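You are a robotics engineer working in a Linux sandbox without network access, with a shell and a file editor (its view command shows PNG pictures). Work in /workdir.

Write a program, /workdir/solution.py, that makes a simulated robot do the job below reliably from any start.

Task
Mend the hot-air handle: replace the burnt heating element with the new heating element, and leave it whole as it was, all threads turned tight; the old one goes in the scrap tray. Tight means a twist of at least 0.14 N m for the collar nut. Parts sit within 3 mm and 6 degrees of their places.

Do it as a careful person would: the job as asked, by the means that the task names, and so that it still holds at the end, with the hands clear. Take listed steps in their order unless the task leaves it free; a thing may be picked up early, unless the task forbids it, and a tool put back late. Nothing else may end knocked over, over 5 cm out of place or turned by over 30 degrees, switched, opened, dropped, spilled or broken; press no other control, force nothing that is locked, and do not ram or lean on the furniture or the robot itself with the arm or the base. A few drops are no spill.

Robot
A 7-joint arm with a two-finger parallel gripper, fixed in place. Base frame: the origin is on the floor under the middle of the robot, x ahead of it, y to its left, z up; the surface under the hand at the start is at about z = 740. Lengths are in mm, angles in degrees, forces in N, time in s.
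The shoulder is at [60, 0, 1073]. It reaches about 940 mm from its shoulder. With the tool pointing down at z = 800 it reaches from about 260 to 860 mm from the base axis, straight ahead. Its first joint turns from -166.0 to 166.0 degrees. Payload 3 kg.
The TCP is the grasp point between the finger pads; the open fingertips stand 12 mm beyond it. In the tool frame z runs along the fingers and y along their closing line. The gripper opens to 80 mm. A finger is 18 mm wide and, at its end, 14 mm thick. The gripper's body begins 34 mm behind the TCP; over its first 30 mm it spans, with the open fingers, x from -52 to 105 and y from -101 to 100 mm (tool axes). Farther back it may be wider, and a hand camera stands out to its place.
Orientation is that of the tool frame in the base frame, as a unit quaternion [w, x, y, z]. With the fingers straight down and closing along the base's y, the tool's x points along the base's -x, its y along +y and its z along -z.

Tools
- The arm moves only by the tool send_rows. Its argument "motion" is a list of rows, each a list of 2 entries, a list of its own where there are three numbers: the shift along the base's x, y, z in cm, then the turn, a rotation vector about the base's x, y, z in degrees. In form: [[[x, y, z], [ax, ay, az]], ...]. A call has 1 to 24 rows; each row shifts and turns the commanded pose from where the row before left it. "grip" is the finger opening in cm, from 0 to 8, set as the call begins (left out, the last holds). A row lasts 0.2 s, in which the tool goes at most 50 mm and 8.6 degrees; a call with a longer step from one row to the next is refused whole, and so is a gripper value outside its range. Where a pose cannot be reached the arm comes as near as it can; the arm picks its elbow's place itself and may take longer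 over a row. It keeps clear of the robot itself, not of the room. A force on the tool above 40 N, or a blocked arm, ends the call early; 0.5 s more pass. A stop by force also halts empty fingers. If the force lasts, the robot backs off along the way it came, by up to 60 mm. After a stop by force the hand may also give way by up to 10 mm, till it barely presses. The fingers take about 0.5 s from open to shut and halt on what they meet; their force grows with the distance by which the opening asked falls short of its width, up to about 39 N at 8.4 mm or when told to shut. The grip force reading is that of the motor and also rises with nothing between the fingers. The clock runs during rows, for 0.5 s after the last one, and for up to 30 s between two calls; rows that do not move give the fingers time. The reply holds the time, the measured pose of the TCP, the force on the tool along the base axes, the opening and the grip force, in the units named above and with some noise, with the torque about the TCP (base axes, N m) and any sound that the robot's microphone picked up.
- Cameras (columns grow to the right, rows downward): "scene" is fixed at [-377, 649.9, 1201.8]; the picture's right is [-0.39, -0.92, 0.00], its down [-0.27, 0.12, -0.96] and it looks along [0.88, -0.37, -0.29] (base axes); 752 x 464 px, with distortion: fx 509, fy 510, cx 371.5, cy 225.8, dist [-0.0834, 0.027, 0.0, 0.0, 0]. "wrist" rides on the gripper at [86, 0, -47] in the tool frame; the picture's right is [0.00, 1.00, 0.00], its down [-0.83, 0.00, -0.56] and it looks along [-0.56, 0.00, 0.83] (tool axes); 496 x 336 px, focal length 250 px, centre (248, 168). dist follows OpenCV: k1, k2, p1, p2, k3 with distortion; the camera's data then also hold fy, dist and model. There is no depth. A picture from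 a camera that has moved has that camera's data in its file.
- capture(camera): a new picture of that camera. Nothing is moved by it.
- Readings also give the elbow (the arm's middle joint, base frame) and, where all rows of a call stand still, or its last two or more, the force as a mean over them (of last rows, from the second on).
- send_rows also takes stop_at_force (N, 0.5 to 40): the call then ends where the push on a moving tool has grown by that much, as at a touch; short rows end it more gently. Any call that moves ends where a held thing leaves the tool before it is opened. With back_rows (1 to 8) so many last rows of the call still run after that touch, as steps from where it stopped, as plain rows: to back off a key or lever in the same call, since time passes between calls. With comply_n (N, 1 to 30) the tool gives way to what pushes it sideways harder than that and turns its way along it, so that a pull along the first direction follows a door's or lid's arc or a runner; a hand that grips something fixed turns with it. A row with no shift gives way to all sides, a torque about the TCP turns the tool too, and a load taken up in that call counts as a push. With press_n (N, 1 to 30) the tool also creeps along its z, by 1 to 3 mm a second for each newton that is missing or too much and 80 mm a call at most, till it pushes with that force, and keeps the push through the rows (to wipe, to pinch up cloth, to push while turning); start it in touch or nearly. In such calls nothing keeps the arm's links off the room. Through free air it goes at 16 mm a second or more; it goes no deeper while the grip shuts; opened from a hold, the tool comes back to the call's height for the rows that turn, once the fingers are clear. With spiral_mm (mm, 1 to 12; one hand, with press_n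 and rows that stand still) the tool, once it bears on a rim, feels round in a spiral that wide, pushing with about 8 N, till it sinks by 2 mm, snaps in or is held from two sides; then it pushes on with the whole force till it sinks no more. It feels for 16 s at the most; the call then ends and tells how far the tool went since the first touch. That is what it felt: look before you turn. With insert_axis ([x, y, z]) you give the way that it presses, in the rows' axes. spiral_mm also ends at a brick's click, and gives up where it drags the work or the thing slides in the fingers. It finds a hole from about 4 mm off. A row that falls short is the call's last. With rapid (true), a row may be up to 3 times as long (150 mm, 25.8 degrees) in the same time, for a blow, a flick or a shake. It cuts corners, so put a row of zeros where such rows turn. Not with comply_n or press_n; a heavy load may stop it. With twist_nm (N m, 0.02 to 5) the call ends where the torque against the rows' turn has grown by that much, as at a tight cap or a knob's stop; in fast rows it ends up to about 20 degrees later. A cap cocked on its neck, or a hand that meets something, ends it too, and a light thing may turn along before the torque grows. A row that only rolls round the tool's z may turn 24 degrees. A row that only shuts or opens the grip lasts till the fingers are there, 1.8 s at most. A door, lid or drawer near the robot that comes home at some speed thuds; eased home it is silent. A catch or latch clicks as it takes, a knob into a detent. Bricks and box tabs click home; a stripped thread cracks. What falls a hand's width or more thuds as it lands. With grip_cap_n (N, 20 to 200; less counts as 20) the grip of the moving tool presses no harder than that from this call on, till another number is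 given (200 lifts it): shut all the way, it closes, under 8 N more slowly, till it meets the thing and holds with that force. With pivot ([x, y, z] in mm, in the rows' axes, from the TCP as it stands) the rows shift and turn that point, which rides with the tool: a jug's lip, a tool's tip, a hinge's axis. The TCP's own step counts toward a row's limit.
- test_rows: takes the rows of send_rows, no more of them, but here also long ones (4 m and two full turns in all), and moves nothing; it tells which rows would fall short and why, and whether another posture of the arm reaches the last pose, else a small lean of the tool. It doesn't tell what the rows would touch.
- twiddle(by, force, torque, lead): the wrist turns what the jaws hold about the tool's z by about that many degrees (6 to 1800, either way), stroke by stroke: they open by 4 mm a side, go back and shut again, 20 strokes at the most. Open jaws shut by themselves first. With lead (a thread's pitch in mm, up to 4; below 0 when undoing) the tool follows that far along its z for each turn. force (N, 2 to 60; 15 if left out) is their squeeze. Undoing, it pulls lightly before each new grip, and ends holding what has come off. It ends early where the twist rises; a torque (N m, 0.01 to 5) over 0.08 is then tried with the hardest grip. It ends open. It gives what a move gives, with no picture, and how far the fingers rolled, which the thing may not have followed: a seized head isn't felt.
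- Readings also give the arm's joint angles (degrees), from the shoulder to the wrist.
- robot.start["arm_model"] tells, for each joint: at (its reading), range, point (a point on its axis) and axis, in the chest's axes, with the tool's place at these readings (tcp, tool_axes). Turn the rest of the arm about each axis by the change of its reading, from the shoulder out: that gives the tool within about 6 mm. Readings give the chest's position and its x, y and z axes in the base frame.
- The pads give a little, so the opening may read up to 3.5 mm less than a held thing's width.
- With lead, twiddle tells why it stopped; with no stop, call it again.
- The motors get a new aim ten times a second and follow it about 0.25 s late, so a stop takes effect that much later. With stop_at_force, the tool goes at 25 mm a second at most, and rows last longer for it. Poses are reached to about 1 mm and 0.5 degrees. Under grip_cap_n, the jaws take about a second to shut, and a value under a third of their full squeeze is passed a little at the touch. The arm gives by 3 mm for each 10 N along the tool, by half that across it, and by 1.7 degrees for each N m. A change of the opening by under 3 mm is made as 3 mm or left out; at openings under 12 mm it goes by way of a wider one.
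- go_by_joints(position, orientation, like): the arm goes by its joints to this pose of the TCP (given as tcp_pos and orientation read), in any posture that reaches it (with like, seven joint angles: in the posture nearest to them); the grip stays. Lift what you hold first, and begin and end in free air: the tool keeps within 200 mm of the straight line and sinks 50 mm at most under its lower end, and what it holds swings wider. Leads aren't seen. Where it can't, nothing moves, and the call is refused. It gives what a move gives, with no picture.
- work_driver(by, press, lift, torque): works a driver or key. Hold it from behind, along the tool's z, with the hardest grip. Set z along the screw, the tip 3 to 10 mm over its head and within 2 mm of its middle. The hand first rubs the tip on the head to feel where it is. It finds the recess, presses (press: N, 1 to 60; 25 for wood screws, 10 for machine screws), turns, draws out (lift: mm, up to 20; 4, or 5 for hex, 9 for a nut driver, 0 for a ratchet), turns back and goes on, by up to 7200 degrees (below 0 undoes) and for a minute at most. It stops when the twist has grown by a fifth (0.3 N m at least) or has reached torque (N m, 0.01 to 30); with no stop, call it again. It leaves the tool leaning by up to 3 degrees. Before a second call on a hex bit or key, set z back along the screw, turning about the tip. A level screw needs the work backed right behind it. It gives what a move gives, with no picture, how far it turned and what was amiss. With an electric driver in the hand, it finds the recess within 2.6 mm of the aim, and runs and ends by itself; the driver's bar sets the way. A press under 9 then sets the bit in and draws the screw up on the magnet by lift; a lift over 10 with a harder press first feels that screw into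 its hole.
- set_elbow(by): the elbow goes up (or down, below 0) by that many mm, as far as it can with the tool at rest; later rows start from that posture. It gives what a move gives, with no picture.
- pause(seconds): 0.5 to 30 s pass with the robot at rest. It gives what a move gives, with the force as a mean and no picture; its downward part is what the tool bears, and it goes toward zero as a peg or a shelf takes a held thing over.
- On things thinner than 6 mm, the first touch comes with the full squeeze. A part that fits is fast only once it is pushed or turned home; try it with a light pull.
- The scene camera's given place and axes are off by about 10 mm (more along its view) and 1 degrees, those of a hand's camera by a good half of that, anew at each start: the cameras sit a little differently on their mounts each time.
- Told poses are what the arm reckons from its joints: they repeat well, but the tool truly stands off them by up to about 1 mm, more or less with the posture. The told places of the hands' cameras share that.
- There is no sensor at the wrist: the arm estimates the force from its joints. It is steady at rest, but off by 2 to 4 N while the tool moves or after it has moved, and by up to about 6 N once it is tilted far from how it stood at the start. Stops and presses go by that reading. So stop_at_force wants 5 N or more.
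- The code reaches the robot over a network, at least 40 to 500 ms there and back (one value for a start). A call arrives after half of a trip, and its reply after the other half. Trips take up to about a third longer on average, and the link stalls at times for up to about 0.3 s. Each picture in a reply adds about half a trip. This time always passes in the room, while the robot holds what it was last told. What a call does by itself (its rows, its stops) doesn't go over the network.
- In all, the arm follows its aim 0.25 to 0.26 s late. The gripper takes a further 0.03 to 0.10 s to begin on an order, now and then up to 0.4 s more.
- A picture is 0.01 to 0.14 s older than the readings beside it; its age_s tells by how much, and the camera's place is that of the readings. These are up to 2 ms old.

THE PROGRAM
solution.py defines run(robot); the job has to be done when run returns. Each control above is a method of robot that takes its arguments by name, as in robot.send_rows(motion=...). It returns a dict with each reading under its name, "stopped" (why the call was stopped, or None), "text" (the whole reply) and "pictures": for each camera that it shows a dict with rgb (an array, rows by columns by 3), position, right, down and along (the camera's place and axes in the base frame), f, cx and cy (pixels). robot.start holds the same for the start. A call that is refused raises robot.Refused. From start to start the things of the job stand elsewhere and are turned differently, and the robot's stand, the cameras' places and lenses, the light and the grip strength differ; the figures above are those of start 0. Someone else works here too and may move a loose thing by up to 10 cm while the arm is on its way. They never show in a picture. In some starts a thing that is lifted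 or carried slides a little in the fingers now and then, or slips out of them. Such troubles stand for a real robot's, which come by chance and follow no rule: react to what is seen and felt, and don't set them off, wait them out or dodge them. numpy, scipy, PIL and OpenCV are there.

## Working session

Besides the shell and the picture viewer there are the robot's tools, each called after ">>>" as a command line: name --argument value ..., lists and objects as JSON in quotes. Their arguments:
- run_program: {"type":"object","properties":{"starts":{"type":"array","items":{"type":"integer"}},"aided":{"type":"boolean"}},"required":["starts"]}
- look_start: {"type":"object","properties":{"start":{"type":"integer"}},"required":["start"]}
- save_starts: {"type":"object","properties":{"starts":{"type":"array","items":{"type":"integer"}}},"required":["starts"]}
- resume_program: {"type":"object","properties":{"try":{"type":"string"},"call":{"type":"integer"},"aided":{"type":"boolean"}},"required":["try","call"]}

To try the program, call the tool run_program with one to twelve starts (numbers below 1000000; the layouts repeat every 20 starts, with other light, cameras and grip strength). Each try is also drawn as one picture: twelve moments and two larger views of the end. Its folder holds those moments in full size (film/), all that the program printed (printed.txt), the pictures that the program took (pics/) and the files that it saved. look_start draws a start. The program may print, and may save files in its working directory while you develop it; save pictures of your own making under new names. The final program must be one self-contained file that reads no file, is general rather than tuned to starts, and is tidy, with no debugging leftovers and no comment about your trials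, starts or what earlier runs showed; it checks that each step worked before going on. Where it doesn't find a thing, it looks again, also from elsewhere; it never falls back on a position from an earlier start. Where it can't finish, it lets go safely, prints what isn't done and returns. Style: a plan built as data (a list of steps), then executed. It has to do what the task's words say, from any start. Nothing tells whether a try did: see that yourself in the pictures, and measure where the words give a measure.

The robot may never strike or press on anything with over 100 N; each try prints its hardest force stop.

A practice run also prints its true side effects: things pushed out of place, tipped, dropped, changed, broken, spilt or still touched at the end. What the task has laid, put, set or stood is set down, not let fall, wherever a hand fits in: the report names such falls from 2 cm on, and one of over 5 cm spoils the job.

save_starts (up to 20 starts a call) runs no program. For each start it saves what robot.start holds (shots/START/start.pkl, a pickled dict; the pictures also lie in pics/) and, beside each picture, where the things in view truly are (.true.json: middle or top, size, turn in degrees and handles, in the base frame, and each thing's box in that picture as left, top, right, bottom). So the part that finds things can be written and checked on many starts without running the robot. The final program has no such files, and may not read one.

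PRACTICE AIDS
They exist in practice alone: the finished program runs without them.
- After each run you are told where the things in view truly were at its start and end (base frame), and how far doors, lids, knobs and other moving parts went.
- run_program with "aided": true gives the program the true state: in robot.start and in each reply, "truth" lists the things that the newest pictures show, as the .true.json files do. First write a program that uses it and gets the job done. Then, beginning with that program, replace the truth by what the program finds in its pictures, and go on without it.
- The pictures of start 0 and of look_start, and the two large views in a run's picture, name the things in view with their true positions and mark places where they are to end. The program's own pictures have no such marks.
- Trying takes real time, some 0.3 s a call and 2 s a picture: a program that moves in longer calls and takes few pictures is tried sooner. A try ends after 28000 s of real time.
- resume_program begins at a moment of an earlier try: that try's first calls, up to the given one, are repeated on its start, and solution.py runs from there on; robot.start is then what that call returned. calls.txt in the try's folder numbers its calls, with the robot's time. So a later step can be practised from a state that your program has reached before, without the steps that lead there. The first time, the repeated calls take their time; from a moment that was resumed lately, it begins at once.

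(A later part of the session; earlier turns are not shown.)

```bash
        pose = self.upright_pose(at_height(self.bench.handle, part.seat + part.grip), part.width + 20, ("stack",))
        self.hover(pose, part.width + 20)
        self.restack(self.on_handle - {part})
        self.descend(pose)
        self.take(part)
        self.taken_from = None
        arm.look()  # dbg
        if not arm.slide(moved(arm.pose, UP * 12), 2, stop_at_force=32):
            arm.open(part.width + 20)
            self.restack(self.on_handle | {part})
            raise Trouble(f"the {part.name} does not come off")
        arm.rise(self.bench.posts["stack"][2] - part.seat + 8, 10)
        self.carry_upright(part)
        arm.look()  # dbg

    def check_standing(self, part):
        """Look down on a part that should stand on the bench; returns where to grip it."""
        place, _, top = self.bench.posts[part.name]
        found = fit_bore(self.arm.look(), at_height(place, top), part.bore)
        if found is None:
            self.bench.take(part.name)
            raise Trouble(f"the {part.name} does not stand where it should")
        self.bench.stand(part.name, found, part.radius, top)
        return found - UP * (part.length - part.grip)

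    def take_up(self, part):
        """Lift a part that stands on the bench."""
        place, _, top = self.bench.posts[part.name]
        pose = self.upright_pose(at_height(place, top - part.length + part.grip), part.width + 20, (part.name,))
        self.hover(pose, part.width + 20)
        pose[:3] = self.check_standing(part)
        self.descend(pose)
        self.take(part)
        self.arm.rise(40, 8)
        self.carry_upright(part)

    def fetch(self, part):
        """Get the barrel or the sleeve upright into the hand, wherever it is."""
        if part not in self.on_handle and part.name not in self.bench.posts:
            self.look_for(part)
        if part.name in self.bench.lying:
            self.stand_up(part)
        if part in self.on_handle:
            self.take_off(part)
        else:
            self.take_up(part)

    def parking_spots(self):
        """Free spots on the robot's side of the handle and away from the new element, the best first."""
        bench = self.bench
        liked = bench.handle + np.array([-140, -90]) @ bench.axes

        def cost(spot):
            crowding = sum(max(0, 190 - np.linalg.norm(spot - lying.centre)) for lying in bench.lying.values())
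            return np.linalg.norm(spot - liked) + 4 * crowding + 3 * max(0, 380 - np.linalg.norm(spot - self.base))

        return sorted(bench.free_spots(35), key=cost)

    def park(self, part):
        """Stand the held part on a free spot."""
        poses = (make_pose(spot + UP * part.grip, self.bench.yaw + twist) for spot in self.parking_spots() for twist in (0, 90, -90))
        pose = first((pose for pose in poses if self.usable(pose, part.width + 20, spare=20)), f"there is no place for the {part.name}")
        self.set_down(pose, 4, part.width + 20)
        self.bench.stand(part.name, self.arm.tcp, part.radius, TABLE + part.length)
        self.arm.go(self.arm.near(moved(pose, UP * HOVER)), 15)
        self.check_standing(part)

    def set_aside(self, part):
        self.fetch(part)
        self.park(part)

    def put_back(self, part):
        """Fetch a part and slide it down over what stands on the handle."""
        arm, bench = self.arm, self.bench
        self.fetch(part)
        seated = self.upright_pose(at_height(bench.handle, part.seat + part.grip), part.width + 20, ("stack",))
        touch = moved(seated, UP * (bench.posts["stack"][2] - part.seat))
        arm.travel(moved(touch, UP * 20))
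        arm.look()  # dbg
        if not self.feel_in(arm.near(touch), 8, 0.8, 0.6, 14):
            raise Trouble(f"the {part.name} does not go on")
        self.touch_down(make_pose(at_height(arm.pose, seated[2]), *arm.pose[3:]), 3)
        print("seated", arm.tcp - seated[:3], arm.sounds)  # dbg
        if arm.tcp[2] > seated[2] + 12:
            raise Trouble(f"the {part.name} sticks on its way down")
        arm.open(part.width + 20)
        self.restack(self.on_handle | {part})
        arm.go(make_pose(at_height(arm.pose, seated[2] + HOVER), *arm.pose[3:]), 15)
        if fit_bore(arm.look(), at_height(bench.handle, part.seat + part.length), part.bore) is None:
            raise Trouble(f"the {part.name} is not seen in its place")

    # ---- parts that lie

    def any_grips(self, lying):
        """Grips for a lying part, the plainest first: pose, opening, where along it, and skew."""
        part = lying.part
        options = lattice([0, 15, -15, 28, -28], [0, 15, -15, 30, -30, 45, -45], lying.holds, [0, 180], [0, 3.5, 7])
        for skew, tilt, hold, flip, lift in sorted(options, key=lambda o: abs(o[0]) + abs(o[1]) / 3 + abs(o[2]) / 2 + 4 * o[4]):
            pose = lying_grip(lying, hold, skew + flip, tilt, lift)
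            aligned = at_height(pose[:3], lying.centre[2] + 3) + np.outer(np.linspace(-28, 28, 7) - hold, heading(lying.yaw + skew))
            if pose[2] - fingertip_drop(tilt) < lying.centre[2] - 1.5 and (
                    skew == 0 or self.bench.clearance(aligned, (part.name, "mat")).min() > part.width / 2):
                for play in (6, 4):
                    opening = (part.width + 24 * abs(np.sin(np.radians(skew)))) / np.cos(np.radians(skew)) + 2 * play
                    if self.usable(pose, opening, (part.name,), 0.4):
                        yield pose, opening, hold, skew

    def lift_lying(self, part, pose, opening, force=GENTLE):
        self.hover(pose, opening)
        self.arm.look()  # dbg
        self.descend(pose)
        self.take(part, force)
        self.arm.look()  # dbg
        self.arm.rise(40, 8)
        self.arm.load = balls([[0, 0, 0]], 36)

    def relay(self, lying, places):
        """Lay a lying part at the first of some (point, heading) places that the hand reaches."""
        part = lying.part
        grip, opening, hold, skew = first(self.any_grips(lying), f"there is no room to grip the {part.name}")
        height = max(grip[2] - lying.centre[2] + 0.9 * part.radius, fingertip_drop(grip[4]) + 1.5)
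        poses = ((make_pose(point + hold * heading(yaw) + UP * height, grip[3] - skew - lying.yaw + yaw, grip[4]), point, yaw)
                 for point, yaw in places)
        pose, point, yaw = first((found for found in poses if self.usable(found[0], part.width + 9, (part.name,))),
                                 f"there is no place to lay the {part.name}")
        print("grip", grip, opening, hold, skew, "lay", pose)  # dbg
        self.lift_lying(part, grip, opening)
        self.set_down(pose, 2, part.width + 9)
        self.bench.lay(lying._replace(centre=point + UP * part.width / 2, yaw=yaw))
        self.arm.rise(HOVER)

    def open_places(self, lying, suits):
        """Places on the open table where a part would lie as a test wants it."""
        liked = self.bench.handle + np.array([-110, 130]) @ self.bench.axes
        spots = self.bench.free_spots(lying.part.length / 2 + 18)
        for spot in sorted(spots, key=lambda spot: np.linalg.norm(spot - liked) + abs(np.linalg.norm(spot - self.base) - 540))[:60]:
            for twist in (-90, 90, -60, 60, -120, 120, 180, -30, 30, 0):
                yaw = bearing(spot - self.base) + twist
                if suits(lying._replace(centre=spot + UP * lying.part.width / 2, yaw=yaw)):
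                    yield spot, yaw

    def raising_grips(self, lying, spare):
        """Grips near a lying part's top from which the hand can lean over by a right angle."""
        ways = [lying] if lying.part is BARREL else [lying._replace(yaw=lying.yaw + flip, holds=(-19,)) for flip in (0, 180)]
        for way, lift in itertools.product(ways, (0, 3.5)):
            pose = lying_grip(way, way.holds[0], 0, 20, lift)
            if self.usable(pose, lying.part.width + 14, (lying.part.name,), 0.4) and self.elbow_room(pose, lying.part) > spare:
                yield way, pose

    def elbow_room(self, pose, part):
        """How far the hand stays from all but the table and the part."""
        return self.bench.clearance(pose[:3] + hand_balls(part.width + 14)[:, :3] @ tool_axes(pose).T, (part.name,)).min()

    def stand_up(self, part):
        """Stand a lying barrel or sleeve on its foot."""
        arm, bench = self.arm, self.bench
        if not any(self.raising_grips(bench.lying[part.name], 0)):
            self.relay(bench.lying[part.name], self.open_places(bench.lying[part.name], lambda new: any(self.raising_grips(new, 20))))
            self.look_for(part)
        if part.name not in bench.lying:
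            return
        lying, grip = first(self.raising_grips(bench.lying[part.name], 0), f"there is no room to raise the {part.name}")
        foot = (lying.centre + part.length / 2 * heading(lying.yaw) - grip[:3]) @ tool_axes(grip)

        def poses():
            for spot, twist, lean in itertools.product(self.parking_spots()[:40], (180, 135, -135, 90, -90), (8, 0) if part is BARREL else (0,)):
                pose = make_pose(spot, bearing(spot - self.base) + twist, grip[4] - 90 - lean)
                yield spot, moved(pose, -tool_axes(moved(pose, tilt=lean)) @ foot)

        spot, pose = first((found for found in poses() if self.usable(found[1], part.width + 24, (part.name,), 2)
                            and self.elbow_room(found[1], part) > 12), f"there is no place to stand the {part.name}")
        print("raise", grip, pose)  # dbg
        self.lift_lying(part, grip, part.width + 14, FIRM)
        arm.load = balls(np.linspace(0, 1, 4)[:, None] * foot, part.radius)
        self.set_down(pose, 8, part.width + 24)
        bench.stand(part.name, spot, part.radius, TABLE + part.length)
        arm.look()  # dbg
        arm.go(moved(arm.pose, 15 * UP - 45 * tool_axes(arm.pose)[:, 2]), 8)

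    # ---- the old element

    def tray(self):
        for shift in SURVEY_SHIFTS:
            if self.bench.tray is None:
                self.survey(shift)
        if self.bench.tray is None:
            raise Trouble("the scrap tray was not found")
        return self.bench.tray

    def tray_places(self):
        """Points and headings at which an element lies clear of the tray's walls, the most central first."""
        centre, yaw = self.tray()
        for twist, ahead, left in sorted(lattice(range(0, 360, 30), [-20, 0, 20], [-12, 0, 12]),
                                         key=lambda o: abs(wrap(o[0], 180)) / 4 + abs(o[1]) / 4 + abs(o[2]) / 2):
            middle = at_height(centre + ahead * heading(yaw) + left * heading(yaw + 90), TRAY_FLOOR)
            axis = middle + UP * 10 + np.outer(np.linspace(-27, 27, 5), heading(yaw + twist))
            if self.bench.clearance(axis, ("tray floor", OLD_ELEMENT.name)).min() > 11:
                yield middle, yaw + twist

    def lean_in_tray(self, part):
        """Lean the held element on the tray's floor, and let it lie down there."""
        def poses():
            for tilt in (-40, -30, -20):
                for middle, yaw in self.tray_places():
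                    pose = make_pose(middle - 27 * heading(yaw) + UP * 1.5, yaw, tilt)
                    yield moved(pose, -part.grip * tool_axes(pose)[:, 2])

        for _ in range(2):
            pose = first((pose for pose in poses() if self.usable(pose, part.width + 10, spare=3)), "the scrap tray is out of reach")
            self.arm.travel(moved(pose, UP * HOVER))
            if self.bench.tray_is_there(self.arm.look()):
                break
            self.bench.tray = None
        self.set_down(pose, 4, part.width + 10)
        self.arm.rise(HOVER)

    def scrap_old_element(self):
        bench, part = self.bench, OLD_ELEMENT
        if part not in self.on_handle:
            self.look_for(part)
        if part in self.on_handle:
            self.take_off(part)
            self.lean_in_tray(part)
        elif bench.floor(bench.lying[part.name].centre) != TRAY_FLOOR or any(self.any_grips(bench.lying[part.name])):
            self.relay(bench.lying[part.name], self.tray_places())
        else:
            return
        if not bench.tray_holds(self.arm.look(), part):
            raise Trouble("the old element is not seen in the scrap tray")

    # ---- the new element

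    def find_holes(self):
        top = at_height(self.bench.handle, SOCKET_TOP)
        for yaw in (0, 90, -90):
            view = self.look_at([top], self.bench.yaw + yaw, 45, HANDLE, -20)
            if view is not None:
                _, self.holes, share = fit_socket([view], top)
                print("holes", self.holes - self.bench.yaw, share)  # dbg
                if share > 0.6:
                    return
        raise Trouble("the socket's holes were not seen")

    def note_element(self, element):
        self.bench.lay(Lying(NEW_ELEMENT, element[:3], element[3]))
        return self.bench.lying[NEW_ELEMENT.name]

    def locate_element(self):
        """[x, y, z, yaw, rise, roll] of the lying element, from two close pictures."""
        name = NEW_ELEMENT.name
        for shift in (None, *SURVEY_SHIFTS):
            if shift is not None:
                self.survey(shift)
            if name not in self.bench.lying:
                continue
            _, centre, yaw, _ = self.bench.lying[name]
            ends = np.array([centre + k * 24 * heading(yaw) for k in (-1, 0, 1)]) + 4 * UP
            views = [self.look_at(ends, self.bench.yaw, 180, (name,))]
            facing = self.arm.pose[3]
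            for side in sorted((75, -75), key=lambda side: abs(wrap(facing + side - self.bench.yaw))):
                if views[0] is not None and len(views) < 2:
                    views += filter(None, [self.look_at(ends, facing + side, 30, (name,))])
            element = views[0] and fit_lying_element(views, centre, yaw)
            if element is not None:
                return element
        raise Trouble("the new element was not found")

    def pick_way(self, centre, pin_yaw):
        """Two viewpoints, a pose overhead and the leaning grip from which the element can be turned upright."""
        point = at_height(centre + PICK_ALONG * heading(pin_yaw), TABLE + fingertip_drop(PICK_TILT) + 1.3)
        grip = make_pose(point, pin_yaw + 180, PICK_TILT)
        views = [moved(grip, 32 * UP - 42 * heading(pin_yaw) + side * 30 * heading(pin_yaw + 90)) for side in (1, -1)]
        return [*views, moved(grip, HOVER * UP), grip]

    def can_pick(self, lying, spare):
        """Whether the element lies on the bare table with room to roll it and to grip it leaning."""
        way, cover = self.pick_way(lying.centre, lying.yaw), hand_balls(PICK_OPENING + 4)
        if (abs(lying.centre[2] - TABLE - BODY_RADIUS) > 1.5 or self.elbow_room(way[-1], lying.part) < spare
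                or self.bench.clearance(lying.centre + np.outer([-24, 0, 28], heading(lying.yaw)), (lying.part.name,)).min() < 22):
            return False
        joints = self.arm.reaches(way, cover, (lying.part.name,))
        return joints is not None and self.arm.kinematics.margin(joints) > 20

    def plug_poses(self, held, socket):
        """Both poses in which the held element's pins just touch their holes."""
        centre, axis, across = held
        tilt = np.degrees(np.arctan2(axis[0], axis[2]))
        yaw = self.holes - bearing(tool_axes(make_pose(socket, 0, tilt)) @ across)
        for pose in (make_pose(socket, yaw, tilt), make_pose(socket, yaw + 180, tilt)):
            yield moved(pose, -tool_axes(pose) @ (centre + axis * (BODY_LENGTH / 2 + PIN_LENGTH)))

    def plug_pose(self, held):
        """How much play the arm has in the better of them, and that pose."""
        plays = [(0, 0, None)]
        for pose in self.plug_poses(held, at_height(self.bench.handle, SOCKET_TOP)):
            joints = self.arm.reaches([moved(pose, UP * 35), moved(pose, -UP * 4)], hand_balls(PICK_OPENING), HANDLE)
            if joints is not None:
                plays.append((self.arm.kinematics.margin(joints), len(plays), pose))
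        return max(plays)[::2]

    def measure_element(self, element):
        """Measure the element from the posture in which it is gripped."""
        views = []
        for pose in self.pick_way(element[:3], element[3])[:2]:
            self.arm.travel(pose)
            views.append(self.arm.look())
        found = fit_lying_element(views, element[:3], element[3])
        if found is None or abs(wrap(found[3] - element[3])) > 20:
            raise Trouble("the new element is no longer where it was")
        element, share = fit_element(views, found, [1, 1, 1, 1, 0.2, 8])
        print("stereo", element, share)  # dbg
        self.note_element(element)
        return element

    def roll_element(self, element, angle):
        """Roll the element about its axis under the shut fingertips."""
        arm, way = self.arm, -BODY_RADIUS * np.radians(angle) * heading(element[3] + 90)
        pose = make_pose(element[:3] - way / 2 + UP * (BODY_RADIUS + fingertip_drop(PICK_TILT)), element[3] + 180, PICK_TILT)
        arm.travel(moved(pose, UP * 20))
        arm.close(GENTLE)
        if self.touch_down(pose, 3):
            arm.slide(moved(arm.pose, -UP * 1.5))
            arm.slide(moved(arm.pose, 2 * way), 2)
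        arm.rise(20, 3)
        arm.open(PICK_OPENING)
        return element + np.r_[way, 0, 0, angle]

    def ready_element(self):
        """Lay and roll the element so that its pins can be seen apart in the hand and brought over their holes."""
        element = self.locate_element()
        lying = self.note_element(element)
        if not self.can_pick(lying, 6):
            self.relay(lying, self.open_places(lying, lambda new: self.can_pick(new, 25)))
            element = self.locate_element()

        def play(roll, doubt):
            grip = self.pick_way(element[:3], element[3])[-1]
            return min(self.plug_pose(in_hand(np.r_[element[:5], roll + k * doubt], grip[:3], tool_axes(grip)))[0] for k in (-1, 1))

        for _ in range(5):
            element = self.measure_element(element)
            roll = wrap(element[5], 180)
            if abs(abs(roll) - PICK_ROLL) < 13 and play(roll, 6) > 14:
                return element
            goal = max((PICK_ROLL, -PICK_ROLL), key=lambda goal: min(play(goal, 10), 22) - abs(wrap(goal - roll, 180)) / 100)
            element = self.roll_element(element, wrap(goal - roll, 180))
        raise Trouble("the new element does not roll as it should")

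    def plug_element(self, element):
        """Pick the lying element up, turn it upright and set its pins in the socket."""
        arm, grip = self.arm, self.pick_way(element[:3], element[3])[-1]
        self.hover(grip, PICK_OPENING)
        self.descend(grip)
        self.take(NEW_ELEMENT, FULL)
        first_view, hand = arm.look(), (arm.tcp, arm.axes)
        element, share = fit_held_element([first_view], element)
        print("held", element, share)  # dbg
        held = in_hand(element, *hand)
        pose = self.plug_pose(held)[1]
        if share < 0.6 or pose is None:
            raise Trouble("the new element does not sit well in the fingers")
        arm.rise(40, 8)
        arm.look()  # dbg
        arm.load = balls(held[0] + np.outer([-24, 0, 24], held[1]), 10)
        views = []
        for side in (1, -1):
            arm.travel(moved(pose, 35 * UP + side * 30 * heading(pose[3] + 90)))
            views.append(arm.look())
        socket, _, share = fit_socket(views, at_height(self.bench.handle, SOCKET_TOP), self.holes)
        print("socket", socket - self.bench.handle, _ - self.holes, share, pose)  # dbg
        for view in views:  # measure the element again, as if the hand had not moved
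            view.place, view.axes = first_view.place, first_view.axes
        element, share = fit_held_element(views, element)
        print("held again", element, share)  # dbg
        if share > 0.55:
            held = in_hand(element, *hand)
        pose = arm.near(min(self.plug_poses(held, socket), key=lambda other: abs(wrap(other[3] - pose[3]))))
        arm.go(moved(pose, 25 * UP))
        if not self.feel_in(pose, 4.5, 0.7, 0.45, 14):
            raise Trouble("the pins did not find their holes")
        arm.open(PICK_OPENING)
        self.restack({NEW_ELEMENT})
        arm.go(moved(arm.pose, 10 * UP - 55 * tool_axes(arm.pose)[:, 2]), 12)

    def press_element(self):
        """Push on the element's top with the shut fingertips until it snaps home."""
        arm, part = self.arm, NEW_ELEMENT
        pose = self.upright_pose(at_height(self.bench.handle, part.seat + part.length + fingertip_drop(0)), 0, ("stack",))
        arm.travel(moved(pose, UP * 30))
        arm.close(GENTLE)
        if not self.touch_down(pose, 5):
            self.restack(set())
            raise Trouble("the new element does not stand in the socket")
        print("top", arm.tcp - pose[:3])  # dbg
        before = arm.lift
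        for _ in range(20):
            if arm.sounds[-1:] == ["snap"] or arm.lift - before > 28:
                break
            arm.slide(moved(arm.pose, -UP), 0.5)
        print("pressed", arm.sounds, arm.tcp - pose[:3], arm.lift - before)  # dbg
        home = arm.sounds[-1:] == ["snap"] or arm.tcp[2] < pose[2] + 1.2
        arm.rise(40, 6)
        if not home:
            raise Trouble("the new element does not go home")
        arm.sounds.clear()

    def fit_new_element(self):
        if NEW_ELEMENT not in self.on_handle:
            self.plug_element(self.ready_element())
        self.press_element()

    def check_element(self):
        """If the element was heard to come loose under the sleeve or the barrel, go back and press it again."""
        if "pop" in self.arm.sounds:
            for part in (BARREL, SLEEVE):
                if part in self.on_handle:
                    self.set_aside(part)
            self.press_element()
        for part in (SLEEVE, BARREL):
            if part not in self.on_handle:
                self.put_back(part)
        if "pop" in self.arm.sounds:
            raise Trouble("the new element has come loose")

    def finish(self):
        self.arm.withdraw()


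PLAN = [
    ("find the handle and map the bench", Job.find_handle),
    ("unscrew the collar nut", Job.unscrew_nut),
    ("stand the barrel aside, with the nut on it", Job.set_aside, BARREL),
    ("stand the sleeve aside", Job.set_aside, SLEEVE),
    ("lay the burnt element in the scrap tray", Job.scrap_old_element),
    ("look how the socket's holes lie", Job.find_holes),
    ("plug the new element in and press it home", Job.fit_new_element),
    ("put the sleeve back", Job.put_back, SLEEVE),
    ("put the barrel back", Job.put_back, BARREL),
    ("make sure that the element has stayed home", Job.check_element),
    ("screw the collar nut tight", Job.tighten_nut),
    ("take the hand clear", Job.finish),
]
ATTEMPTS = 5


def carry_out(job, step, arguments):
    """Do one step, getting clear and beginning it again after trouble; returns whether it was done."""
    for _ in range(ATTEMPTS):
        try:
            step(job, *arguments)
            return True
        except (Trouble, job.robot.Refused) as trouble:
            print(f"Trouble: {trouble}.")
        for _ in range(3):
            try:
                job.get_clear()
                break
            except (Trouble, job.robot.Refused) as trouble:
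                print(f"Trouble in getting clear: {trouble}.")
    return False


def run(robot):
    warnings.simplefilter("ignore", RuntimeWarning)
    job = Job(robot)
    for index, (_, step, *arguments) in enumerate(PLAN):
        if not carry_out(job, step, arguments):
            print("Stopped. Not done: " + "; ".join(title for title, *_ in PLAN[index:]) + ".")
            return
    print("The handle is mended.")
E
sed -i "s/SHOW = ('Stopped', 'Retry')/SHOW = ('Stopped', 'Trouble', 'The handle')/" dev/harness.py
python - <<'E'
s=open('/workdir/dev/fake.py').read()
s=s.replace("j.bench=j.arm.bench=Bench(H,f+wrap(CAL[s][8]-f,90)); j.bench.stand('stack',H,12,NOZZLE_TOP); j.bench.update(V)","j.bench=j.arm.bench=Bench(H,f+wrap(CAL[s][8]-f,90),V)")
s=s[:s.index("if __name__")]
open('/workdir/dev/fake.py','w').write(s)
s=open('/workdir/dev/h4.py').read()
s=s[:s.index("    b=Bench")]+'''    b=Bench(d['H'],d['yaw'],d['V0']); part,name={1:(BARREL,'steel barrel'),2:(SLEEVE,'mica sleeve'),3:(OLD_ELEMENT,'burnt heating element')}[d['k']]
    b.stand('stack',d['H'],12,912 if d['k']<3 else 861); t=d['T'].get(name); nut=d['T'].get('collar nut'); t0=time.time()
    print(d['s']); b.find_part(part,d['V']); f=b.lying.get(part.name)
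    builtins.print('| true',t and (t['centre'],t['yaw']+90,t.get('tilt')), (np.round((np.array(nut['centre'])-t['centre'])[:2]@heading(f.yaw)[:2]) if d['k']==1 and t and f else ''),round(time.time()-t0,1))
'''
open('/workdir/dev/h4.py','w').write(s)
E
cd dev; python h4.py 2>&1 | sed 's/np.float64//g; s/ 740. *\]/]/g' | cut -c1-190
```

```text
25 found barrel standing 0.69 [209.82 364.79] lying 0.9 [221.16 350.67] 150.0 ((-8.0),) | true ([223.0, 350.0, 755.0], 104.0, 102) 18.0 3.1
25 found sleeve standing 0.03 [150.49 336.36] lying 0.09 [144.85 327.86] 157.5 (0, 8, -8, 15, -15) | true ([291.0, 532.0, 885.0], 45.0, 0)  0.6
26 found barrel standing 0.6 [481.54  -4.6 ] lying 0.87 [485.52 -20.6 ] 100.0 ((-8.0),) | true ([487.0, -20.0, 755.0], -85.0, 102) 17.0 3.0
26 found sleeve standing 0.48 [439.59  35.46] lying 0.54 [435.59  29.46] 82.5 (0, 8, -8, 15, -15) | true ([438.0, 39.0, 767.0], 0.0, 0)  0.6
26 found old element standing 0.37 [495.56   5.39] lying 0.6 [595.61  45.26] 165.0 (0, 8, -8, 15, -15) | true ([590.0, 42.0, 753.0], -1.0, 104)  0.6
28 found barrel standing 0.65 [387.9  157.85] lying 0.73 [373.89 161.82] 350.0 ((-8.0),) | true ([375.0, 162.0, 756.0], -16.0, 105) 15.0 3.0
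28 found sleeve standing 0.02 [240.04 101.48] lying 0.07 [234.06  93.46] 105.0 (0, 8, -8, 15, -15) | true ([482.0, 170.0, 885.0], 1.0, 0)  0.6
29 found barrel standing 0.14 [476.87 422.28] lying 0.2 [357.65 577.52] 290.0 (-8,) | true ([233.0, 446.0, 14.0], 48.0, 101)  3.0
29 found sleeve standing 0.61 [222.06 514.93] lying 0.6 [212.14 519.14] 157.5 (0, 8, -8, 15, -15) | true ([218.0, 517.0, 767.0], 45.0, 0)  0.6
29 found old element standing 0.35 [380.37 543.64] lying 0.53 [391.64 560.64] 52.5 (0, 8, -8, 15, -15) | true ([393.0, 554.0, 748.0], 230.0, 90)  0.6
30 found barrel standing 0.34 [219.02 607.72] lying 0.33 [214.78 609.15] 110.0 ((-20.0),) | true ([220.0, 545.0, 961.0], 3.0, 2)  3.0
31 found barrel standing 0.45 [154.42 504.58] lying 0.6 [155.83 506.  ] 340.0 ((-8.0),) | true ([169.0, 501.0, 778.0], 45.0, 0) 1.0 2.9
31 found sleeve standing 0.32 [184.04 554.13] lying 0.77 [186.87 548.48] 120.0 (0, 8, -8, 15, -15) | true ([186.0, 550.0, 749.0], -64.0, 90)  0.6
31 found old element standing 0.4 [164.33 494.7 ] lying 0.57 [377.81 538.89] 142.5 (0, 8, -8, 15, -15) | true ([375.0, 538.0, 752.0], -43.0, 90)  0.6
32 found barrel standing 0.68 [276.83 350.69] lying 0.82 [278.25 340.8 ] 330.0 ((-26.0),) | true ([278.0, 343.0, 757.0], 149.0, 85) -3.0 2.8
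32 found sleeve standing 0.35 [280.99 436.97] lying 0.96 [278.17 425.65] 75.0 (0, 8, -8, 15, -15) | true ([279.0, 425.0, 749.0], 255.0, 90)  0.6
32 found old element standing 0.14 [285.31 359.19] lying 0.59 [457.73 466.84] 0.0 (0, 8, -8, 15, -15) | true ([459.0, 465.0, 752.0], 180.0, 90)  0.6
33 found barrel standing 0.49 [346.4  456.54] lying 0.64 [352.06 459.37] 140.0 ((-8.0),) | true ([342.0, 468.0, 778.0], 47.0, 0) 0.0 2.9
33 found sleeve standing 0.12 [148.41 490.46] lying 0.21 [142.75 487.63] 165.0 (0, 8, -8, 15, -15) | true ([362.0, 603.0, 885.0], 47.0, 0)  0.6
34 found barrel standing 0.59 [201.95 561.22] lying 0.68 [209.   571.14] 10.0 ((-32.0),) | true ([207.0, 570.0, 759.0], -25.0, 112) -3.0 2.8
34 found sleeve standing 0.01 [377.45 505.08] lying 0.07 [233.66 318.05] 127.5 (0, 8, -8, 15, -15) | true ([326.0, 567.0, 885.0], 45.0, 0)  0.6
35 found barrel standing 0.44 [ 191.6 -400.5 ] lying 0.61 [ 205.58 -388.47 ] 200.0 ((-14.0),) | true ([195.0, -392.0, 778.0], 270.0, 0) 0.0 2.9
35 found sleeve standing 0.47 [ 175.68 -438.53 ] lying 0.28 [ 177.69 -440.53 ] 7.5 (0, 8, -8, 15, -15) | true ([176.0, -441.0, 775.0], 270.0, 0)  0.6
35 found old element standing 0.53 [ 193.6  -398.49 ] lying 0.5 [ 201.59 -394.48 ] 45.0 (0, 8, -8, 15, -15) | true ([98.0, -515.0, 762.0], 255.0, 53)  0.6
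```

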